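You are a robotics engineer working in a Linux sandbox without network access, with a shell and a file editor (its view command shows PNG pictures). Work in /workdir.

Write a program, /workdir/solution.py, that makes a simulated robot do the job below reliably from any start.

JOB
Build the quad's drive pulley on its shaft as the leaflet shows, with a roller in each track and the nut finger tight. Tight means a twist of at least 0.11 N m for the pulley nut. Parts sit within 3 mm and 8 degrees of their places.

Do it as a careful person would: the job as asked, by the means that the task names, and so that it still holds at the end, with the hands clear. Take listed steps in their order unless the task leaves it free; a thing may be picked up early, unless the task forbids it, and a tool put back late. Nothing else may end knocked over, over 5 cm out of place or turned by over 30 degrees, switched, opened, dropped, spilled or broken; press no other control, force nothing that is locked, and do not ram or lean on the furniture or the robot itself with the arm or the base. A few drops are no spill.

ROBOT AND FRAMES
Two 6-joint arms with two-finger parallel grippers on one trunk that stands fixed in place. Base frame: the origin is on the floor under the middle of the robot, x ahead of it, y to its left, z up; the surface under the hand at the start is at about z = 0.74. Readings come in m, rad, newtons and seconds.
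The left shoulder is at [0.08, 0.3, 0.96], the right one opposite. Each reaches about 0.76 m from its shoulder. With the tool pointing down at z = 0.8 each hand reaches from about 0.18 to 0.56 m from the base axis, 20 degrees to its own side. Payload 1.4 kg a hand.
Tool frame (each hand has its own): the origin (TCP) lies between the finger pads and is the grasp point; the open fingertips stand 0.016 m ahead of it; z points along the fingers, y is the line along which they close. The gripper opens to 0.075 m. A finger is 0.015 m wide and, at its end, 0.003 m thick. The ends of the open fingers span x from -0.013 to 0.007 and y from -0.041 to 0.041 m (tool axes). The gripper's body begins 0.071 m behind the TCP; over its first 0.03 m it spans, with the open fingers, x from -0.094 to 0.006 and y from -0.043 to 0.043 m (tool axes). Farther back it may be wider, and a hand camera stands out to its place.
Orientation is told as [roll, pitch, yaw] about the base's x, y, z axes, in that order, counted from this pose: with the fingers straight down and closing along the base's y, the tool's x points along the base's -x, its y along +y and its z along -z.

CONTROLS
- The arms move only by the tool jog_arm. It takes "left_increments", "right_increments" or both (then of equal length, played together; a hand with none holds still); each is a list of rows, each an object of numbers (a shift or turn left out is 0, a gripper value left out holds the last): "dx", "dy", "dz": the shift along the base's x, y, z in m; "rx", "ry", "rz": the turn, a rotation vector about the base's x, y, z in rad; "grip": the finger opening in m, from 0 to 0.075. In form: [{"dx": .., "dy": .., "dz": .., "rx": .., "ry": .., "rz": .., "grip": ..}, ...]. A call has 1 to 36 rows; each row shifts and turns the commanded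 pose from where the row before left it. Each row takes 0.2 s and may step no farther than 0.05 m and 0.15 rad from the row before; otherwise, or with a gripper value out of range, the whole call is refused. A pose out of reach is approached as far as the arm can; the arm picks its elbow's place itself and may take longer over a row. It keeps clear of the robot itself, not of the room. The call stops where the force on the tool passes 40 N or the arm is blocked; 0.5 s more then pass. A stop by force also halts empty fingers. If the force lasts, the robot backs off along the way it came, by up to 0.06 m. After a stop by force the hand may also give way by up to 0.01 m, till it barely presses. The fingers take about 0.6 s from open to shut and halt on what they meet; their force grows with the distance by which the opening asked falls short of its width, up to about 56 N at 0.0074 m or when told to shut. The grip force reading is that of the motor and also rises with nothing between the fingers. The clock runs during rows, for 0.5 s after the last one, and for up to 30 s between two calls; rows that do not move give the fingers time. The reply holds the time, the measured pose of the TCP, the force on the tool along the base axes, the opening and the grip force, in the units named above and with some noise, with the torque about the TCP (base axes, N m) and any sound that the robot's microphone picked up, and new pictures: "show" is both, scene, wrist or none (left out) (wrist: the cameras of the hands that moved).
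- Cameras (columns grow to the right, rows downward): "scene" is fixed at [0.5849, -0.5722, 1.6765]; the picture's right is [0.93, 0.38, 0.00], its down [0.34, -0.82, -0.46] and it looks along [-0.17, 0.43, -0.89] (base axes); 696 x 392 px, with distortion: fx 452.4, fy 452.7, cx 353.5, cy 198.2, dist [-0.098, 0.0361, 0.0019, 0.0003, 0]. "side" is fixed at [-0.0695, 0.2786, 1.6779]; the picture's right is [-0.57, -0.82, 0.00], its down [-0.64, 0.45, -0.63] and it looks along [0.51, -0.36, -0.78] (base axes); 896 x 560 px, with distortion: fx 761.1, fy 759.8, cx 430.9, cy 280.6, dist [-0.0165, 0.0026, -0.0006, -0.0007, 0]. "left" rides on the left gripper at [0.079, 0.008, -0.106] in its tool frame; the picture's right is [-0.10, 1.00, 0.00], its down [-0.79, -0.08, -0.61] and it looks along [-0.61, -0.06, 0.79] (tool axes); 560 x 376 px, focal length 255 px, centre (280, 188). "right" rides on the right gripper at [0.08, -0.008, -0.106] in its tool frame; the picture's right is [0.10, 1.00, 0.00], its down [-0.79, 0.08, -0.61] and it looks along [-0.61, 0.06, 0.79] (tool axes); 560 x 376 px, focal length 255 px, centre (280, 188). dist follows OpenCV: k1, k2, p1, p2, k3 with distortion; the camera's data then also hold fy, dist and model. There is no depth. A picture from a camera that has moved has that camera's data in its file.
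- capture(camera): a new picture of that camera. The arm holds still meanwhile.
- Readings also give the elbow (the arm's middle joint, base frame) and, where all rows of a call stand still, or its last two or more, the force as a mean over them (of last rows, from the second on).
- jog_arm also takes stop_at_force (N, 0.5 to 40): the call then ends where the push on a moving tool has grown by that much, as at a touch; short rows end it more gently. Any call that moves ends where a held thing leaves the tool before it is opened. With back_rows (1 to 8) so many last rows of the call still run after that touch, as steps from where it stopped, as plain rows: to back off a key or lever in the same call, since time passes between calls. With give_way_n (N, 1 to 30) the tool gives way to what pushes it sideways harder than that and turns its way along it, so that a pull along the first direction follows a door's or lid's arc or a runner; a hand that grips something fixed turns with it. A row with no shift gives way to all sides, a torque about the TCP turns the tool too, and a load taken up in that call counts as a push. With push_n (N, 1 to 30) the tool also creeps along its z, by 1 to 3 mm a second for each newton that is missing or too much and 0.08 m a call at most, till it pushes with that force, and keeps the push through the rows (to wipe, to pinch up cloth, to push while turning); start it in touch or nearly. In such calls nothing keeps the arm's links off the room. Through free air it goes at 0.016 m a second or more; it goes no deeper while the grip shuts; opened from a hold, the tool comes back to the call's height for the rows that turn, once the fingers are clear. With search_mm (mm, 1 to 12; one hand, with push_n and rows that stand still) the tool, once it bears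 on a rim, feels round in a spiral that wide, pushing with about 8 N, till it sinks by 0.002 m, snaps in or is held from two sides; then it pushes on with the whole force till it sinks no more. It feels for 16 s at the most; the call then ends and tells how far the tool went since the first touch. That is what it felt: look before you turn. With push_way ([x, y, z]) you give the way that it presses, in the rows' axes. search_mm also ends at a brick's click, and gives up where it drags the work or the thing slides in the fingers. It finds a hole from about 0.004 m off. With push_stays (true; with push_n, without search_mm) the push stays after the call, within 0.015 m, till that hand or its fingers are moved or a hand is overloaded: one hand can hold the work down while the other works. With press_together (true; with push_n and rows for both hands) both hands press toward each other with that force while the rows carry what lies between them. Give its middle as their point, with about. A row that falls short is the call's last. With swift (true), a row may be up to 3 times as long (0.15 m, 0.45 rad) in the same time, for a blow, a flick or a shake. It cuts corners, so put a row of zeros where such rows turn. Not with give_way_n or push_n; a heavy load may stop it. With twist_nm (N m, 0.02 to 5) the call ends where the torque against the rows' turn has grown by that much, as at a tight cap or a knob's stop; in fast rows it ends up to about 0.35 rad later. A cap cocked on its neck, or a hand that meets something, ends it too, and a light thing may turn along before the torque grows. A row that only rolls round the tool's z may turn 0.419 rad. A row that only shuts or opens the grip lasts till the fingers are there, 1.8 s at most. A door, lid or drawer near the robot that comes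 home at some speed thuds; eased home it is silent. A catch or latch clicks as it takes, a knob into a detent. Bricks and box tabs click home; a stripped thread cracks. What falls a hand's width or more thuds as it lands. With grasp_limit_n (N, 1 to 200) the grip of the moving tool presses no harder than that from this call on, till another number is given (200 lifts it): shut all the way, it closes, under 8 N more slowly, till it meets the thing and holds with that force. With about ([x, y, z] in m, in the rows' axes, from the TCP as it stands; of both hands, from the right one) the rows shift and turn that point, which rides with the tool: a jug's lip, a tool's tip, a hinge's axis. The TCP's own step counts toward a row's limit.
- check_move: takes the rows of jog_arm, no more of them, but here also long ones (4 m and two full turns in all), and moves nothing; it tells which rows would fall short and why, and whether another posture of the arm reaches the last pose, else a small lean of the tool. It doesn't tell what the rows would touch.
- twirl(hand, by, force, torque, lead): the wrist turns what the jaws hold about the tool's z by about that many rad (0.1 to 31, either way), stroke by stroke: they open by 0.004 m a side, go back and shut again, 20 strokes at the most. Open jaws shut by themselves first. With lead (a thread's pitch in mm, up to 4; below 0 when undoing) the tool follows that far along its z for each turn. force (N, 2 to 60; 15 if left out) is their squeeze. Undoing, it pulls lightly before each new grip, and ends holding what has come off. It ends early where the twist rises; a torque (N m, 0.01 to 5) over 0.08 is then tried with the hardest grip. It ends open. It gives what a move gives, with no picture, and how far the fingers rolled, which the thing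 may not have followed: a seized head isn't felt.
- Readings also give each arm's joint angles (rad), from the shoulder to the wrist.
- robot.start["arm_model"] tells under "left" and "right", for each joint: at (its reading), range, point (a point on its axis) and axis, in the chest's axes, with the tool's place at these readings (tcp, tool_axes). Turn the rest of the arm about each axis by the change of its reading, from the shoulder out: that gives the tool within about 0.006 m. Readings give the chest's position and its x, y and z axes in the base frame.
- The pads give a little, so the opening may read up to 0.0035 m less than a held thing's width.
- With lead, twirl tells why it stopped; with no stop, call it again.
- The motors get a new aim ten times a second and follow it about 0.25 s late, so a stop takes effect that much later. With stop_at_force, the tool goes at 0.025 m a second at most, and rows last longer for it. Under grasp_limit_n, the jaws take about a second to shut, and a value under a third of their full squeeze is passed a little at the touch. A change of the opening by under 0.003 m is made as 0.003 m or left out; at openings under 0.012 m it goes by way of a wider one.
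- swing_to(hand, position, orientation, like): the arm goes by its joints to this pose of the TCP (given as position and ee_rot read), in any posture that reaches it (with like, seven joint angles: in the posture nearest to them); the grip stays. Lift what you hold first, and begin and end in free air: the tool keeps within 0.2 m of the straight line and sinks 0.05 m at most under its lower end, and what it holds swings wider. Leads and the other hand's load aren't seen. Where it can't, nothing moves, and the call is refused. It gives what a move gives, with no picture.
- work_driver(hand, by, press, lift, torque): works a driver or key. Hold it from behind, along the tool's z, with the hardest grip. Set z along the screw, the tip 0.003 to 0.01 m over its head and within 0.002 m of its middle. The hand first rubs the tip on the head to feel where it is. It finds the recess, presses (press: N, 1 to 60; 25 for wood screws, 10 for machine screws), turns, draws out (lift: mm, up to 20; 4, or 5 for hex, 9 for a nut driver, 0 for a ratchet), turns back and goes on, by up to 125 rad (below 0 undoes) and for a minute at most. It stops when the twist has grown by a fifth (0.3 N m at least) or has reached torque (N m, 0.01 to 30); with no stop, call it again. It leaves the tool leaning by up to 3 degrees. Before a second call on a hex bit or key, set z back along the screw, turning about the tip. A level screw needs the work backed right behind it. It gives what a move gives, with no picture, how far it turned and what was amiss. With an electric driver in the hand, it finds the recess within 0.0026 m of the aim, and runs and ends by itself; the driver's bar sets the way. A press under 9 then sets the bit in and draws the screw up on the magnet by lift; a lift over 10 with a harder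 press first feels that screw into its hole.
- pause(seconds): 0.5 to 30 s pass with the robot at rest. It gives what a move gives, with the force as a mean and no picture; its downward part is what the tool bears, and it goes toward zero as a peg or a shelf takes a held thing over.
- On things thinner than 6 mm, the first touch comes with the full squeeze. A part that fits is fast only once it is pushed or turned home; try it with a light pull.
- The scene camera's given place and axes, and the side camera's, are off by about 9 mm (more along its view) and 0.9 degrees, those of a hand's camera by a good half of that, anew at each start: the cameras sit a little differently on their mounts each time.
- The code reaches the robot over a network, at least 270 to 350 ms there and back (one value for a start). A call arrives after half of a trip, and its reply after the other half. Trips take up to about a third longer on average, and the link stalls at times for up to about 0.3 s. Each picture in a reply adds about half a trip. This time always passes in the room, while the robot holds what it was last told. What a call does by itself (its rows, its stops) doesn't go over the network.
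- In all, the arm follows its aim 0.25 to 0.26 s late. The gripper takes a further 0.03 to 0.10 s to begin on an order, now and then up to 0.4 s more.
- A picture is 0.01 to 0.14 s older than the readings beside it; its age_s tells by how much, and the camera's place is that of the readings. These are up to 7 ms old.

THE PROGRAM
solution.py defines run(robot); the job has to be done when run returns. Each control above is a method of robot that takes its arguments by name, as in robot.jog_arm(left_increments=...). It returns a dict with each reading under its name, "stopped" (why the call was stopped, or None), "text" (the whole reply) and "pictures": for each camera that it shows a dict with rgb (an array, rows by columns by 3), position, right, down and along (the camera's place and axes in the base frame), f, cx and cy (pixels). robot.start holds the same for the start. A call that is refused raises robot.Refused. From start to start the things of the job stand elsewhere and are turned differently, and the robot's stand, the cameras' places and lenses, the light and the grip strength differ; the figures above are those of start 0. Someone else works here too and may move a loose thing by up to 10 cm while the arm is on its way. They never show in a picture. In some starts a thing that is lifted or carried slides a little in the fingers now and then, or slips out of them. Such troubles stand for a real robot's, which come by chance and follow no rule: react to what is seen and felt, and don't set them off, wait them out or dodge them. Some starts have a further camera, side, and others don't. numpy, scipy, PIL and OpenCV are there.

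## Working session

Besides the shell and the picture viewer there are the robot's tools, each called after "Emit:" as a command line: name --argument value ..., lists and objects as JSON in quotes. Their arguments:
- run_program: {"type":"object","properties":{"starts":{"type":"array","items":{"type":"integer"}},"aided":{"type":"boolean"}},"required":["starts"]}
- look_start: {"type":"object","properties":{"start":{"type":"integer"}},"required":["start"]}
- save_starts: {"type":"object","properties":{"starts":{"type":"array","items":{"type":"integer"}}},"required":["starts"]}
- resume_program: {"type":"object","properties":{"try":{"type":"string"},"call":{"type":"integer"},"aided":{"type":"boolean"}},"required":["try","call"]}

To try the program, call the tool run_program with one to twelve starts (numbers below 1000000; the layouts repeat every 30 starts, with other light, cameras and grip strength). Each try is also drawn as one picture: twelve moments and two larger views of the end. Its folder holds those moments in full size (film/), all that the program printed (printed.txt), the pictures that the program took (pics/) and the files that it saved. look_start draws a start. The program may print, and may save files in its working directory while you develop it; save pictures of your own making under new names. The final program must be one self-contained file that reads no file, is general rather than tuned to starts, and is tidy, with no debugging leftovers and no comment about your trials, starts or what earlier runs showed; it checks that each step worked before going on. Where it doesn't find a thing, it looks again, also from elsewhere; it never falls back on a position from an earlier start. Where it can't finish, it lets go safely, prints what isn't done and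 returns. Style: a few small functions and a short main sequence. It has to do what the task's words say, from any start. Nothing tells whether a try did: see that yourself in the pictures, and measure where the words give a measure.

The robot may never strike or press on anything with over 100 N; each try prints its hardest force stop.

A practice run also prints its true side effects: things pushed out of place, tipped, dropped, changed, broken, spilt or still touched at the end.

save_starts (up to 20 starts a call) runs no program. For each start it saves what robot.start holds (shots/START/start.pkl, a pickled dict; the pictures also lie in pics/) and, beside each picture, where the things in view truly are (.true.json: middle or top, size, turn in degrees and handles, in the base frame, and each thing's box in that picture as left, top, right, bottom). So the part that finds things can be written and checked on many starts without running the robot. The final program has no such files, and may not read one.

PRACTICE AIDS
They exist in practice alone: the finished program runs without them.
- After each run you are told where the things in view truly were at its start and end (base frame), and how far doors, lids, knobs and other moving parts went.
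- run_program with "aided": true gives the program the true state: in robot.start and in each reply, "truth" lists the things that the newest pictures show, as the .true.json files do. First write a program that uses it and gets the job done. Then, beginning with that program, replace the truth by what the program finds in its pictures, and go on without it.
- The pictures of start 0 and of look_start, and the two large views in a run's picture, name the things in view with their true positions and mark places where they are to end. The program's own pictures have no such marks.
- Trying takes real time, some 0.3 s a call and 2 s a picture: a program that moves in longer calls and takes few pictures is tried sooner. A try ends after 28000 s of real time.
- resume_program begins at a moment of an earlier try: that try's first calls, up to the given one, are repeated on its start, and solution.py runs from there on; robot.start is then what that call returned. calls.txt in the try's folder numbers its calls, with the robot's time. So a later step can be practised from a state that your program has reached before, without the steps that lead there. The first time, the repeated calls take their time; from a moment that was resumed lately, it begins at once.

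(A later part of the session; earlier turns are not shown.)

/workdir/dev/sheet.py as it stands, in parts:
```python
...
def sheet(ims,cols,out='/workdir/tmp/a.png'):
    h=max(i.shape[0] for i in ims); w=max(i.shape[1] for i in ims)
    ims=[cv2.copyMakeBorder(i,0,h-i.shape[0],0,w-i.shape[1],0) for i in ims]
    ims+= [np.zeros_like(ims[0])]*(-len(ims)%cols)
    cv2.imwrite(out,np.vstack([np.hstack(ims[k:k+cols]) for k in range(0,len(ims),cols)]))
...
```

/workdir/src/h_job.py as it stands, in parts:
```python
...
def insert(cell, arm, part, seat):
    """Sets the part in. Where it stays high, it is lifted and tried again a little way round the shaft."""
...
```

Emit:
run_program --starts '[0,1,8,10,13,14,15,18]' --aided true

```text
start 0: the program ran to its end; ended at 40 s after 22 calls; force stops 0; side effects: none; picture: runs/036_start0/film.png
truly, at the start (base frame, m): finned sheave middle [0.262, -0.067, 0.755], turned 99.0 degrees; pulley sleeve middle [0.431, 0.247, 0.76], turned -31.0 degrees; sliding sheave middle [0.494, 0.05, 0.759], turned 72.0 degrees; roller weight middle [0.405, -0.231, 0.757], turned 0.0 degrees; roller weight middle [0.405, -0.275, 0.757], turned 0.0 degrees; roller weight middle [0.405, -0.319, 0.757], turned 0.0 degrees; roller weight middle [0.449, -0.231, 0.757], turned 0.0 degrees; roller weight middle [0.449, -0.275, 0.757], turned 0.0 degrees; roller weight middle [0.449, -0.319, 0.757], turned 0.0 degrees; ramp plate middle [0.591, -0.316, 0.752], turned 152.0 degrees; pulley washer middle [0.418, -0.397, 0.758], turned -90.0 degrees; pulley nut middle [0.418, -0.453, 0.761], turned -90.0 degrees
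truly, at the end (base frame, m): finned sheave middle [0.262, -0.067, 0.755], turned 99.0 degrees; pulley sleeve middle [0.431, 0.247, 0.76], turned -31.0 degrees; sliding sheave middle [0.494, 0.05, 0.759], turned 72.0 degrees; roller weight middle [0.405, -0.231, 0.757], turned 0.0 degrees; roller weight middle [0.405, -0.275, 0.757], turned 0.0 degrees; roller weight middle [0.405, -0.319, 0.757], turned 0.0 degrees; roller weight middle [0.449, -0.231, 0.757], turned 0.0 degrees; roller weight middle [0.449, -0.275, 0.757], turned 0.0 degrees; roller weight middle [0.449, -0.319, 0.757], turned 0.0 degrees; ramp plate middle [0.591, -0.316, 0.752], turned 152.0 degrees; pulley washer middle [0.418, -0.397, 0.758], turned -90.0 degrees; pulley nut middle [0.418, -0.453, 0.761], turned -90.0 degrees
<run_path>.Trouble: there is no room to look

start 1: the program ran to its end; ended at 343 s after 241 calls; force stops 0; side effects: cv roller is still touched; picture: runs/036_start1/film.png
truly, at the start (base frame, m): finned sheave middle [0.487, 0.387, 0.755], turned 43.0 degrees; pulley sleeve middle [0.387, 0.062, 0.76], turned -26.0 degrees; sliding sheave middle [0.601, 0.017, 0.759], turned -89.0 degrees; roller weight middle [0.455, -0.131, 0.757], turned 0.0 degrees; roller weight middle [0.455, -0.175, 0.757], turned 0.0 degrees; roller weight middle [0.455, -0.219, 0.757], turned 0.0 degrees; roller weight middle [0.499, -0.131, 0.757], turned 0.0 degrees; roller weight middle [0.499, -0.175, 0.757], turned 0.0 degrees; roller weight middle [0.499, -0.219, 0.757], turned 0.0 degrees; ramp plate middle [0.605, -0.347, 0.752], turned -19.0 degrees; pulley washer middle [0.468, -0.297, 0.758], turned -90.0 degrees; pulley nut middle [0.469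, -0.353, 0.761], turned -92.0 degrees
truly, at the end (base frame, m): finned sheave middle [0.498, 0.0, 0.777], turned 2.0 degrees; pulley sleeve middle [0.498, 0.0, 0.812], turned -24.0 degrees; sliding sheave middle [0.497, 0.0, 0.811], turned -82.0 degrees; roller weight middle [0.455, -0.131, 0.757], turned 0.0 degrees; roller weight middle [0.455, -0.175, 0.757], turned 0.0 degrees; roller weight middle [0.455, -0.219, 0.757], turned 0.0 degrees; roller weight middle [0.47, 0.009, 0.839], turned -24.0 degrees; roller weight middle [0.499, -0.175, 0.757], turned 0.0 degrees; roller weight middle [0.477, -0.016, 0.815], turned -143.0 degrees; ramp plate middle [0.605, -0.347, 0.752], turned -19.0 degrees; pulley washer middle [0.468, -0.297, 0.758], turned -90.0 degrees; pulley nut middle [0.469, -0.353, 0.761], turned -92.0 degrees; pulley leaflet middle [0.815, 0.165, 0.873], turned -91.0 degrees
<run_path>.Trouble: a pose is out of reach

start 8: the program ran to its end; ended at 905 s after 641 calls; force stops 0; side effects: cv nut is still touched; picture: runs/036_start8/film.png
truly, at the start (base frame, m): finned sheave middle [0.332, -0.054, 0.755], turned -121.0 degrees; pulley sleeve middle [0.511, 0.282, 0.76], turned 141.0 degrees; sliding sheave middle [0.607, 0.053, 0.759], turned -176.0 degrees; roller weight middle [0.455, -0.131, 0.757], turned 0.0 degrees; roller weight middle [0.455, -0.175, 0.757], turned 0.0 degrees; roller weight middle [0.455, -0.219, 0.757], turned 0.0 degrees; roller weight middle [0.499, -0.131, 0.757], turned 0.0 degrees; roller weight middle [0.499, -0.175, 0.757], turned 0.0 degrees; roller weight middle [0.499, -0.219, 0.757], turned 0.0 degrees; ramp plate middle [0.631, -0.215, 0.752], turned 56.0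 degrees; pulley washer middle [0.468, -0.297, 0.758], turned -90.0 degrees; pulley nut middle [0.467, -0.352, 0.761], turned -84.0 degrees
truly, at the end (base frame, m): finned sheave middle [0.498, 0.0, 0.777], turned -136.0 degrees; pulley sleeve middle [0.499, 0.0, 0.812], turned 76.0 degrees; sliding sheave middle [0.499, 0.0, 0.811], turned -91.0 degrees; roller weight middle [0.499, 0.025, 0.815], turned -90.0 degrees; roller weight middle [0.477, 0.013, 0.815], turned 150.0 degrees; roller weight middle [0.476, -0.013, 0.815], turned -151.0 degrees; roller weight middle [0.521, -0.014, 0.815], turned -31.0 degrees; roller weight middle [0.498, -0.027, 0.815], turned -90.0 degrees; roller weight middle [0.521, 0.012, 0.815], turned 29.0 degrees; ramp plate middle [0.498, 0.0, 0.83], turned 30.0 degrees; pulley washer middle [0.498, -0.001, 0.845], turned -61.0 degrees; pulley nut middle [0.498, 0.0, 0.862], turned -174.0 degrees; pulley leaflet middle [0.825, 0.274, 0.873], turned -88.0 degrees
<run_path>.Trouble: a pose is out of reach

start 10: the program ran to its end; ended at 1088 s after 718 calls; force stops 0; side effects: cv washer is still touched; picture: runs/036_start10/film.png
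truly, at the start (base frame, m): finned sheave middle [0.632, 0.023, 0.755], turned -5.0 degrees; pulley sleeve middle [0.304, 0.275, 0.76], turned 99.0 degrees; sliding sheave middle [0.544, 0.31, 0.759], turned 171.0 degrees; roller weight middle [0.455, -0.131, 0.757], turned 0.0 degrees; roller weight middle [0.455, -0.175, 0.757], turned 0.0 degrees; roller weight middle [0.455, -0.219, 0.757], turned 0.0 degrees; roller weight middle [0.499, -0.131, 0.757], turned 0.0 degrees; roller weight middle [0.499, -0.175, 0.757], turned 0.0 degrees; roller weight middle [0.499, -0.219, 0.757], turned 0.0 degrees; ramp plate middle [0.653, -0.269, 0.752], turned -130.0 degrees; pulley washer middle [0.468, -0.297, 0.758], turned -90.0 degrees; pulley nut middle [0.47, -0.353, 0.761], turned -91.0 degrees
truly, at the end (base frame, m): finned sheave middle [0.498, 0.0, 0.777], turned -8.0 degrees; pulley sleeve middle [0.498, 0.0, 0.812], turned 161.0 degrees; sliding sheave middle [0.499, 0.0, 0.811], turned 31.0 degrees; roller weight middle [0.521, 0.014, 0.815], turned 31.0 degrees; roller weight middle [0.476, 0.012, 0.815], turned 152.0 degrees; roller weight middle [0.476, -0.014, 0.815], turned -148.0 degrees; roller weight middle [0.498, 0.026, 0.815], turned 91.0 degrees; roller weight middle [0.522, -0.013, 0.815], turned -29.0 degrees; roller weight middle [0.5, -0.025, 0.815], turned -88.0 degrees; ramp plate middle [0.499, 0.0, 0.83], turned -89.0 degrees; pulley washer middle [0.499, 0.0, 0.845], turned -61.0 degrees; pulley nut middle [0.498, 0.0, 0.855], turned 174.0 degrees; pulley leaflet middle [0.821, 0.26, 0.873], turned -92.0 degrees
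<run_path>.Trouble: the fingers missed the nut

start 13: the program ran to its end; ended at 1566 s after 943 calls; force stops 1, the hardest at 40 N; side effects: none; picture: runs/036_start13/film.png
truly, at the start (base frame, m): finned sheave middle [0.438, 0.253, 0.755], turned -161.0 degrees; pulley sleeve middle [0.531, 0.141, 0.76], turned -132.0 degrees; sliding sheave middle [0.653, 0.12, 0.759], turned -105.0 degrees; roller weight middle [0.505, -0.181, 0.757], turned 0.0 degrees; roller weight middle [0.505, -0.225, 0.757], turned 0.0 degrees; roller weight middle [0.505, -0.269, 0.757], turned 0.0 degrees; roller weight middle [0.549, -0.181, 0.757], turned 0.0 degrees; roller weight middle [0.549, -0.225, 0.757], turned 0.0 degrees; roller weight middle [0.549, -0.269, 0.757], turned 0.0 degrees; ramp plate middle [0.385, -0.049, 0.752], turned 67.0 degrees; pulley washer middle [0.518, -0.347, 0.758], turned -90.0 degrees; pulley nut middle [0.518, -0.403, 0.761], turned -90.0 degrees
truly, at the end (base frame, m): finned sheave middle [0.548, -0.05, 0.777], turned 179.0 degrees; pulley sleeve middle [0.548, -0.05, 0.812], turned -177.0 degrees; sliding sheave middle [0.548, -0.049, 0.811], turned -18.0 degrees; roller weight middle [0.523, -0.042, 0.815], turned 162.0 degrees; roller weight middle [0.542, -0.024, 0.815], turned -78.0 degrees; roller weight middle [0.529, -0.067, 0.815], turned -138.0 degrees; roller weight middle [0.567, -0.032, 0.815], turned 42.0 degrees; roller weight middle [0.573, -0.057, 0.815], turned -18.0 degrees; roller weight middle [0.554, -0.075, 0.815], turned -78.0 degrees; ramp plate middle [0.548, -0.05, 0.83], turned 102.0 degrees; pulley washer middle [0.548, -0.05, 0.845], turned -37.0 degrees; pulley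 nut middle [0.548, -0.05, 0.852], turned -41.0 degrees

start 14: the program ran to its end; ended at 158 s after 108 calls; force stops 0; side effects: none; picture: runs/036_start14/film.png
truly, at the start (base frame, m): finned sheave middle [0.436, 0.087, 0.755], turned -109.0 degrees; pulley sleeve middle [0.682, -0.117, 0.76], turned 114.0 degrees; sliding sheave middle [0.566, 0.298, 0.759], turned -69.0 degrees; roller weight middle [0.505, -0.231, 0.757], turned 0.0 degrees; roller weight middle [0.505, -0.275, 0.757], turned 0.0 degrees; roller weight middle [0.505, -0.319, 0.757], turned 0.0 degrees; roller weight middle [0.549, -0.231, 0.757], turned 0.0 degrees; roller weight middle [0.549, -0.275, 0.757], turned 0.0 degrees; roller weight middle [0.549, -0.319, 0.757], turned 0.0 degrees; ramp plate middle [0.742, -0.309, 0.752], turned 151.0 degrees; pulley washer middle [0.518, -0.397, 0.758], turned -90.0 degrees; pulley nut middle [0.518, -0.453, 0.761], turned -90.0 degrees
truly, at the end (base frame, m): finned sheave middle [0.548, -0.1, 0.777], turned -126.0 degrees; pulley sleeve middle [0.682, -0.117, 0.76], turned 114.0 degrees; sliding sheave middle [0.566, 0.298, 0.759], turned -69.0 degrees; roller weight middle [0.505, -0.231, 0.757], turned 0.0 degrees; roller weight middle [0.505, -0.275, 0.757], turned 0.0 degrees; roller weight middle [0.505, -0.319, 0.757], turned 0.0 degrees; roller weight middle [0.549, -0.231, 0.757], turned 0.0 degrees; roller weight middle [0.549, -0.275, 0.757], turned 0.0 degrees; roller weight middle [0.549, -0.319, 0.757], turned 0.0 degrees; ramp plate middle [0.742, -0.309, 0.752], turned 151.0 degrees; pulley washer middle [0.518, -0.397, 0.758], turned -90.0 degrees; pulley nut middle [0.518, -0.453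, 0.761], turned -90.0 degrees; pulley leaflet middle [0.845, 0.036, 0.873], turned -91.0 degrees
<run_path>.Trouble: the sleeve has been moved

start 15: the program ran to its end; ended at 370 s after 265 calls; force stops 0; side effects: cv roller is still touched; picture: runs/036_start15/film.png
truly, at the start (base frame, m): finned sheave middle [0.444, 0.232, 0.755], turned 92.0 degrees; pulley sleeve middle [0.48, 0.073, 0.76], turned -13.0 degrees; sliding sheave middle [0.431, -0.065, 0.759], turned 40.0 degrees; roller weight middle [0.505, -0.181, 0.757], turned 0.0 degrees; roller weight middle [0.505, -0.225, 0.757], turned 0.0 degrees; roller weight middle [0.505, -0.269, 0.757], turned 0.0 degrees; roller weight middle [0.549, -0.181, 0.757], turned 0.0 degrees; roller weight middle [0.549, -0.225, 0.757], turned 0.0 degrees; roller weight middle [0.549, -0.269, 0.757], turned 0.0 degrees; ramp plate middle [0.745, -0.216, 0.752], turned -33.0 degrees; pulley washer middle [0.518, -0.347, 0.758], turned -90.0 degrees; pulley nut middle [0.518, -0.403, 0.761], turned -90.0 degrees
truly, at the end (base frame, m): finned sheave middle [0.548, -0.05, 0.777], turned 72.0 degrees; pulley sleeve middle [0.548, -0.051, 0.812], turned -13.0 degrees; sliding sheave middle [0.548, -0.051, 0.811], turned 27.0 degrees; roller weight middle [0.505, -0.181, 0.757], turned 0.0 degrees; roller weight middle [0.505, -0.225, 0.757], turned 0.0 degrees; roller weight middle [0.505, -0.269, 0.757], turned 0.0 degrees; roller weight middle [0.523, -0.035, 0.841], turned -34.0 degrees; roller weight middle [0.549, -0.225, 0.757], turned 0.0 degrees; roller weight middle [0.525, -0.063, 0.815], turned -151.0 degrees; ramp plate middle [0.745, -0.216, 0.752], turned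 -33.0 degrees; pulley washer middle [0.518, -0.347, 0.758], turned -90.0 degrees; pulley nut middle [0.518, -0.403, 0.761], turned -90.0 degrees; pulley leaflet middle [0.857, 0.177, 0.873], turned -80.0 degrees
<run_path>.Trouble: a pose is out of reach

start 18: the program ran to its end; ended at 766 s after 530 calls; force stops 0; side effects: none; picture: runs/036_start18/film.png
truly, at the start (base frame, m): finned sheave middle [0.376, 0.176, 0.755], turned 18.0 degrees; pulley sleeve middle [0.469, 0.287, 0.76], turned 40.0 degrees; sliding sheave middle [0.637, 0.262, 0.759], turned -83.0 degrees; roller weight middle [0.455, -0.081, 0.757], turned 0.0 degrees; roller weight middle [0.455, -0.125, 0.757], turned 0.0 degrees; roller weight middle [0.455, -0.169, 0.757], turned 0.0 degrees; roller weight middle [0.499, -0.081, 0.757], turned 0.0 degrees; roller weight middle [0.499, -0.125, 0.757], turned 0.0 degrees; roller weight middle [0.499, -0.169, 0.757], turned 0.0 degrees; ramp plate middle [0.622, 0.05, 0.752], turned 171.0 degrees; pulley washer middle [0.468, -0.247, 0.758], turned -90.0 degrees; pulley nut middle [0.468, -0.303, 0.761], turned -90.0 degrees
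truly, at the end (base frame, m): finned sheave middle [0.498, 0.05, 0.777], turned 11.0 degrees; pulley sleeve middle [0.497, 0.05, 0.812], turned -32.0 degrees; sliding sheave middle [0.497, 0.05, 0.811], turned 2.0 degrees; roller weight middle [0.483, 0.072, 0.815], turned -58.0 degrees; roller weight middle [0.471, 0.049, 0.815], turned -178.0 degrees; roller weight middle [0.485, 0.027, 0.815], turned -119.0 degrees; roller weight middle [0.523, 0.051, 0.815], turned 2.0 degrees; roller weight middle [0.509, 0.072, 0.815], turned 62.0 degrees; roller weight middle [0.51, 0.028, 0.815], turned -58.0 degrees; ramp plate middle [0.498, 0.05, 0.83], turned -119.0 degrees; pulley washer middle [0.468, -0.247, 0.758], turned -90.0 degrees; pulley nut middle [0.468, -0.303, 0.761], turned -90.0 degrees; pulley leaflet middle [0.828, 0.303, 0.873], turned -88.0 degrees
<run_path>.Trouble: the ramp plate does not sit at its place
```

```bash
cd /workdir; dev/rl '036_start*'; for s in 1 15 8; do echo "--- $s"; grep -v '^    \|^  File\|Traceback' runs/036_start$s/log.txt | tail -7 | cut -c1-170; done; echo; grep -B3 -A3 "40 N\|force on\|stopped.*force" runs/036_start13/log.txt | cut -c1-200 | head -12
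```

```text
s/036_start0
s/036_start1 
   right [30.0 -0.0 43.6] 28/71>30/70>28/68>29/69 ; 
   right [30.0 4.3 -20.8]
/036_start10 
   right [30.0 -0.1 16.0] 27/71>26/68>26/67>26/67 ; 
   right [30.0 0.5 71.1] 28/72>29/72>28/67>28/68 ; 
   right [30.0 -0.3 24.6] 28/72>28/69>28/68>28/68 ; 
   right [30.0 5.9 35.9] 27/72>27/68>27/66>27/67 ; 
   right [30.0 1.3 35.9] 27/72>27/69>26/68>27/68 ; 
   right [30.0 -0.4 36.0] 29/71>28/68>28/67>28/68 ;
/036_start13 
   right [30.0 -2.0 -0.7] 28/71>28/69>28/67>28/68 ; 
   right [30.0 -1.4 54.7] 28/71>29/74>29/73>29/78 ; 28/72>30/74>30/68>30/69 ; 
   right [30.0 2.6 31.3] 27/72>29/69>27/68>27/69 ; 
   right [35.0 -0.4 87.9] 29/72>29/71>28/68>28/68 ; 
   right [30.0 -1.0 70.1] 30/72>30/74>29/74>30/77 ; 29/72>30/72>30/67>30/69 ; 
   right [30.0 -2.5 46.1] 28/72>30/74>29/74>29/77 ; 27/72>30/67>29/66>29/67 ;
/036_start14
/036_start15 
   right [30.0 -2.8 30.9] 28/72>28/69>27/68>28/69 ; 
   right [35.0 -0.7 -33.1]
/036_start18 
   right [30.0 6.4 16.3] 29/72>27/68>27/68>27/68 ; 
   right [30.0 -0.4 73.0] 29/74>29/74>26/66>28/70 ; 
   right [30.0 -1.5 53.2] 28/72>28/75>28/73>28/76 ; 28/72>30/68>28/68>28/68 ; 
   right [30.0 2.5 38.7] 26/72>27/69>27/68>26/69 ; 
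   right [35.0 1.8 94.0] 29/74>28/76>27/75>27/80 ; 28/74>29/69>28/67>28/68 ; 
   right [30.0 3.5 67.4] 29/75>30/77>28/76>29/80 ; 29/76>30/70>28/68>28/68 ;
s/036_start8 
   right [30.0 -1.0 57.9] 28/75>30/74>28/74>30/75 ; 28/73>30/70>28/65>28/66 ; 
   right [30.0 -0.6 -7.6] 30/72>29/68>29/67>28/68 ; 
   right [30.0 -1.5 32.0] 28/72>28/68>27/67>27/67 ; 
   right [30.0 -2.9 86.5] 29/72>28/72>28/67>28/68 ; 
   right [30.0 -0.8 59.1] 29/72>30/74>29/66>30/68 ; 
   right [30.0 1.2 31.6] 28/72>27/69>27/67>27/68 ;
--- 1
238 339s r bring/line_up d[2.0 -0.4 -45.4] lag[2.1 2.9 1.9 0.1 -0.5 0.2] Fz1 Tz0.00 g13.2/16 roll[-24.6 13.4 103.4] 0.5 
  v56 c239 line_up/watch: sha 0.45[504.6 4.9] | fin 0.54 | sle 0.00 | sli 0.41 [-0.8 0.4 52.2] l0.0 y69.2 err[6.8 5.2 0.2] t0 y-82.0
240 342s r bring/line_up d[-1.5 -3.3 -9.4] lag[0.0 -1.6 -3.4 -0.3 0.2 -0.2] Fz-1 Tz0.05 g13.2/16 roll[-26.9 8.6 89.6] 0.4 
  v57 c241 line_up/watch: sha 0.41[504.7 4.9] | fin 0.53 | sli 0.37 [-0.8 0.3 52.2] l0.0 y69.1 err[6.8 5.3 0.2] t0 y-82.0
TROUBLE a pose is out of reach lower/line_up
<run_path>.Trouble: a pose is out of reach

--- 15
262 366s r bring/line_up d[-2.1 -3.4 -46.4] lag[-1.9 -0.6 -6.5 -0.9 0.3 0.1] Fz3 Tz-0.04 g13.3/13 roll[-25.9 14.0 94.6] 0.9 
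  v59 c263 line_up/watch: sha 0.38[545.6 -56.8] | fin 0.53 | sli 0.34 [-0.5 -0.5 52.1] l0.0 y56.9 err[-2.9 -6.3 0.1] t0 y27.0
264 368s r bring/line_up d[2.4 -0.2 -1.5] lag[-0.5 0.3 -0.6 -0.0 -0.1 -0.1] Fz-0 Tz-0.02 g13.3/14 roll[-24.4 15.1 92.3] 0.1 
  v60 c265 line_up/watch: sha 0.38[545.6 -56.9] | fin 0.53 | sli 0.33 [-0.5 -0.5 52.1] l0.0 y56.8 err[-3.0 -6.4 0.1] t0 y27.0
TROUBLE a pose is out of reach lower/line_up
<run_path>.Trouble: a pose is out of reach

--- 8
638 900s r tighten/stroke d[10.3 -7.9 1.0]rz120 lag[-0.6 -2.5 2.0 0.1 -1.1 -0.5] Fz-2 Tz-0.08 g33.0/0 
  v148 c639 tighten/stroke: sli 0.59 | ram 0.18 | was 0.47 [-0.2 -0.5 103.0] l0.1 err[-4.7 -8.5 0.1] t0
640 903s r stroke/settle d[1.5 0.8 -4.2] lag[-0.0 0.1 -1.8 -0.2 0.4 -0.3] Fz-1 Tz-0.02 g33.0/0 
641 905s r tighten/stroke d[0.0 0.0 0.0] lag[0.8 0.1 -1.7 0.2 0.4 -0.3] Fz2 Tz-0.04 g18.0/59 
TROUBLE a pose is out of reach tighten/stroke
<run_path>.Trouble: a pose is out of reach


683 1050s r lower/line_up d[2.3 -3.1 -3.9] lag[-0.2 1.5 4.0 -0.0 -0.2 0.0] Fz1 Tz0.01 g18.0/53 nut[-2.7 0.1 130.2] 12.2 
684 1052s r tuck/lower d[0.2 -1.4 -7.0] lag[-0.3 -1.4 2.2 -0.0 -0.5 -0.2] Fz0 Tz0.00 g18.0/53 nut[-2.8 -2.7 125.5] 12.4 
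685 1053s r tuck/lower d[-1.0 -0.5 -5.0] lag[0.7 -1.2 2.7 -0.0 -0.5 -0.2] Fz2 Tz-0.04 g18.0/54 nut[-2.8 -3.0 120.9] 12.4 
686 1054s r tuck/lower d[-0.1 -0.0 -5.0] lag[3.4 -0.0 7.6 0.4 -1.2 -0.1] Fz1 Tz0.02 g18.0/53 nut[0.2 -1.8 120.8] 13.2 stopped in row 1 (right hand): the force on the tool passed its limit at 40 N (the
687 1055s r tuck/lower d[0.2 0.1 4.5] lag[3.0 -0.1 3.5 0.4 -1.2 -0.1] Fz-3 Tz0.05 g18.0/53 nut[-0.0 -1.7 121.3] 13.2 
688 1058s r catch_thread/tuck d[6.8 3.4 -3.0] lag[0.2 -1.9 5.6 -0.1 -0.9 0.3] Fz-1 Tz-0.01 g18.0/53 nut[-0.9 -2.8 120.9] 0.9 
689 1059s r tuck/lower d[0.1 0.2 -3.1] lag[-0.1 -1.1 8.5 -0.1 -0.9 0.2] Fz0 Tz0.01 g18.0/53 nut[-1.2 -1.8 120.8] 0.9 
```

```bash
cd /workdir && for s in 10 18; do echo "--- $s"; grep -v '^    \|^  File\|Traceback' runs/036_start$s/log.txt | tail -14 | cut -c1-170; done; echo '--- 14'; dev/lc 036_start14 'SAVED sleeve' 1,16
```

```text
--- 10
708 1067s l stroke/settle d[0.2 -0.0 3.0] lag[-0.0 -0.1 1.8 0.1 0.1 0.1] Fz-2 Tz-0.02 g32.9/0 
709 1069s l tighten/stroke d[0.0 0.0 0.0] lag[0.3 0.2 2.9 0.1 -0.0 0.1] Fz-0 Tz-0.02 g17.8/58 
710 1076s l tighten/stroke d[7.5 8.8 1.0]rz-120 lag[2.4 -0.2 -1.3 0.4 -0.6 0.5] Fz-0 Tz0.15 g17.8/58 
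711 1077s l tighten/stroke d[0.0 0.0 0.0] lag[0.8 -0.3 -1.2 0.6 -0.4 0.3] Fz-0 Tz0.00 g32.9/0 
712 1081s l tighten/stroke d[-8.4 -7.7 0.7]rz119 lag[-1.5 -1.5 1.7 -0.6 -1.0 -0.1] Fz-2 Tz-0.09 g32.9/0 
  v155 c713 tighten/stroke: sha 0.00[482.2 2.3] | sli 0.52 | ram 0.16 | was 0.39 [-0.9 -0.5 103.1] l0.2 err[-15.7 1.8 0.1] t0
714 1084s l stroke/settle d[1.9 0.1 -5.5] lag[-0.8 -1.8 0.3 0.1 0.1 -0.1] Fz-1 Tz-0.06 g32.9/0 
715 1085s l stroke/settle d[0.8 1.8 -0.3] lag[1.1 -0.2 0.8 0.1 0.0 0.1] Fz-0 Tz-0.01 g32.9/0 
716 1086s l stroke/settle d[-1.1 0.2 -0.8] lag[-1.5 -0.3 -2.8 0.4 0.3 -0.0] Fz1 Tz-0.02 g32.9/0 
717 1087s l stroke/settle d[1.5 0.3 2.8] lag[-0.7 2.1 -4.2 0.3 0.2 0.1] Fz-0 Tz0.03 g32.9/0 
718 1088s l tighten/stroke d[0.0 0.0 0.0] lag[-0.4 1.7 -4.5 0.2 0.1 0.1] Fz-1 Tz0.02 g26.2/59 
TROUBLE the fingers missed the nut tighten/stroke
<run_path>.Trouble: the fingers missed the nut

--- 18
520 753s l insert/lower d[0.1 -0.0 -5.0] lag[0.5 -0.8 0.4 -0.1 0.1 0.1] Fz-0 Tz0.03 g25.1/58 ramp[-0.6 -0.5 93.7] 0.2 
521 754s l insert/lower d[0.1 -0.1 -5.0] lag[1.0 -0.4 1.2 -0.1 0.1 0.2] Fz-1 Tz0.03 g25.1/58 ramp[-0.1 -0.1 89.5] 0.2 
522 755s l insert/lower d[-0.2 0.1 -5.0] lag[-0.1 -1.0 2.3 -0.1 0.0 0.1] Fz1 Tz-0.02 g25.1/58 ramp[-1.4 -0.5 85.6] 0.1 
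523 756s l insert/lower d[-0.3 0.2 -5.0] lag[0.5 -1.0 2.0 0.1 -0.2 0.1] Fz-1 Tz0.00 g25.1/58 ramp[-0.9 -0.2 80.4] 0.2 
524 757s l insert/lower d[0.2 -0.1 -5.0] lag[0.6 -0.7 4.0 0.1 -0.2 0.1] Fz2 Tz-0.02 g25.1/58 ramp[-0.8 -0.0 77.3] 0.2 
525 758s l insert/lower d[-0.5 0.3 -5.0] lag[1.2 -1.4 8.6 0.1 -0.2 0.1] Fz5 Tz0.03 g25.1/58 ramp[-0.7 -0.4 76.9] 0.3 
526 759s l insert/lower d[0.5 -0.3 5.6] lag[0.5 -0.8 3.4 -0.0 -0.4 0.1] Fz-0 Tz0.00 g25.1/58 ramp[-0.7 -0.2 77.4] 0.4 
527 761s l let_go d[0.0 0.0 0.0] lag[0.5 -1.0 3.5 -0.0 -0.4 0.1] Fz0 Tz0.00 g39.9/0 
528 763s l let_go/travel d[-0.6 0.4 49.3] lag[1.5 -1.1 -4.7 -0.1 -0.1 0.0] Fz-2 Tz0.00 g39.9/0 
529 764s l let_go/travel d[21.2 7.9 12.5] lag[2.2 -2.4 7.7 -0.5 -1.2 0.3] Fz-2 Tz0.02 g39.9/0 
  v121 c530 let_go: sha 0.41[485.0 61.0] | ram(NO) 0.02 [-0.6 0.1 77.6] l0.2 y-207.2 err[-13.6 11.1 0.1] t0 y-119.0
TROUBLE the ramp plate does not sit at its place let_go
<run_path>.Trouble: the ramp plate does not sit at its place

--- 14
SAVED sleeve 73
74 r inspect/travel d[81.8 -18.5 8.5]rz-12 L[-1.1 1.4 1.6] Fz2 g43.5/0 
75 r inspect/travel d[1.1 -1.9 -8.0] L[-2.0 -0.4 -6.4] Fz1 g43.5/0 
  v21 c76 inspect: sha 0.44[542.1 -105.7] | sle 0.34 [676.3 -124.9 740.0] l0.1 err[-5.7 -7.9 0] t0
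PLAN sleeve [676.3 -124.9 740.0] right [45.0 30.9 29.4]
77 r take/travel d[-0.1 0 12.0] L[1.2 0.3 4.3] Fz0 g43.5/0 
78 r take/travel d[63.4 3.6 -0.9]rz14 L[-0.2 0.2 0.9] Fz-2 g43.5/0 
79 r take/travel d[0.6 -0.3 -78.3] L[2.0 0 1.1] Fz2 g46.5/0 
  v22 c80 take: sle 0.24 [676.8 -124.6 739.7] l0.1 err[-5.2 -7.6 -0.3] t0
81 r take/travel d[-1.5 1.1 -30.4] L[0.7 -0.7 3.0] Fz2 g46.5/0 
  v23 c82 take: sle 0.15 [676.5 -124.5 739.8] l0.2 err[-5.4 -7.5 -0.2] t0
83 r take/travel d[-1.1 0.6 -14.6] L[0.9 -0.5 0.5] Fz1 g46.5/0 
  v24 c84 take: sle(NO) 0.07 [676.5 -124.5 739.8] l0.2 err[-5.4 -7.5 -0.2] t0
TROUBLE the sleeve has been moved take
85 r  d[0 0 0] L[0.6 -0.7 0] Fz0 g46.5/0 
86 l  d[0 0 0] L[0.4 -1.1 0.6] Fz-0 g75.0/0 
```

```bash
cd /workdir && grep "limit at 40" runs/036_start13/log.txt | cut -c130-500; python - <<'E'
import cv2,sys
sys.path.insert(0,'dev'); import sheet
def g(s,n,c): return cv2.imread(f'runs/036_start{s}/v{n:03d}.jpg')[c[1]*2:c[3]*2,c[0]*2:c[2]*2]
c=(180,30,380,220)
sheet.sheet([g(18,121,c),g(14,22,c),g(14,24,c),g(10,155,c),g(18,120,c),g(14,21,c)],3)
E
```

```text
row 1 (right hand): the force on the tool passed its limit at 40 N (the readings are from after the stop); the commanded pose is now the measured one
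```

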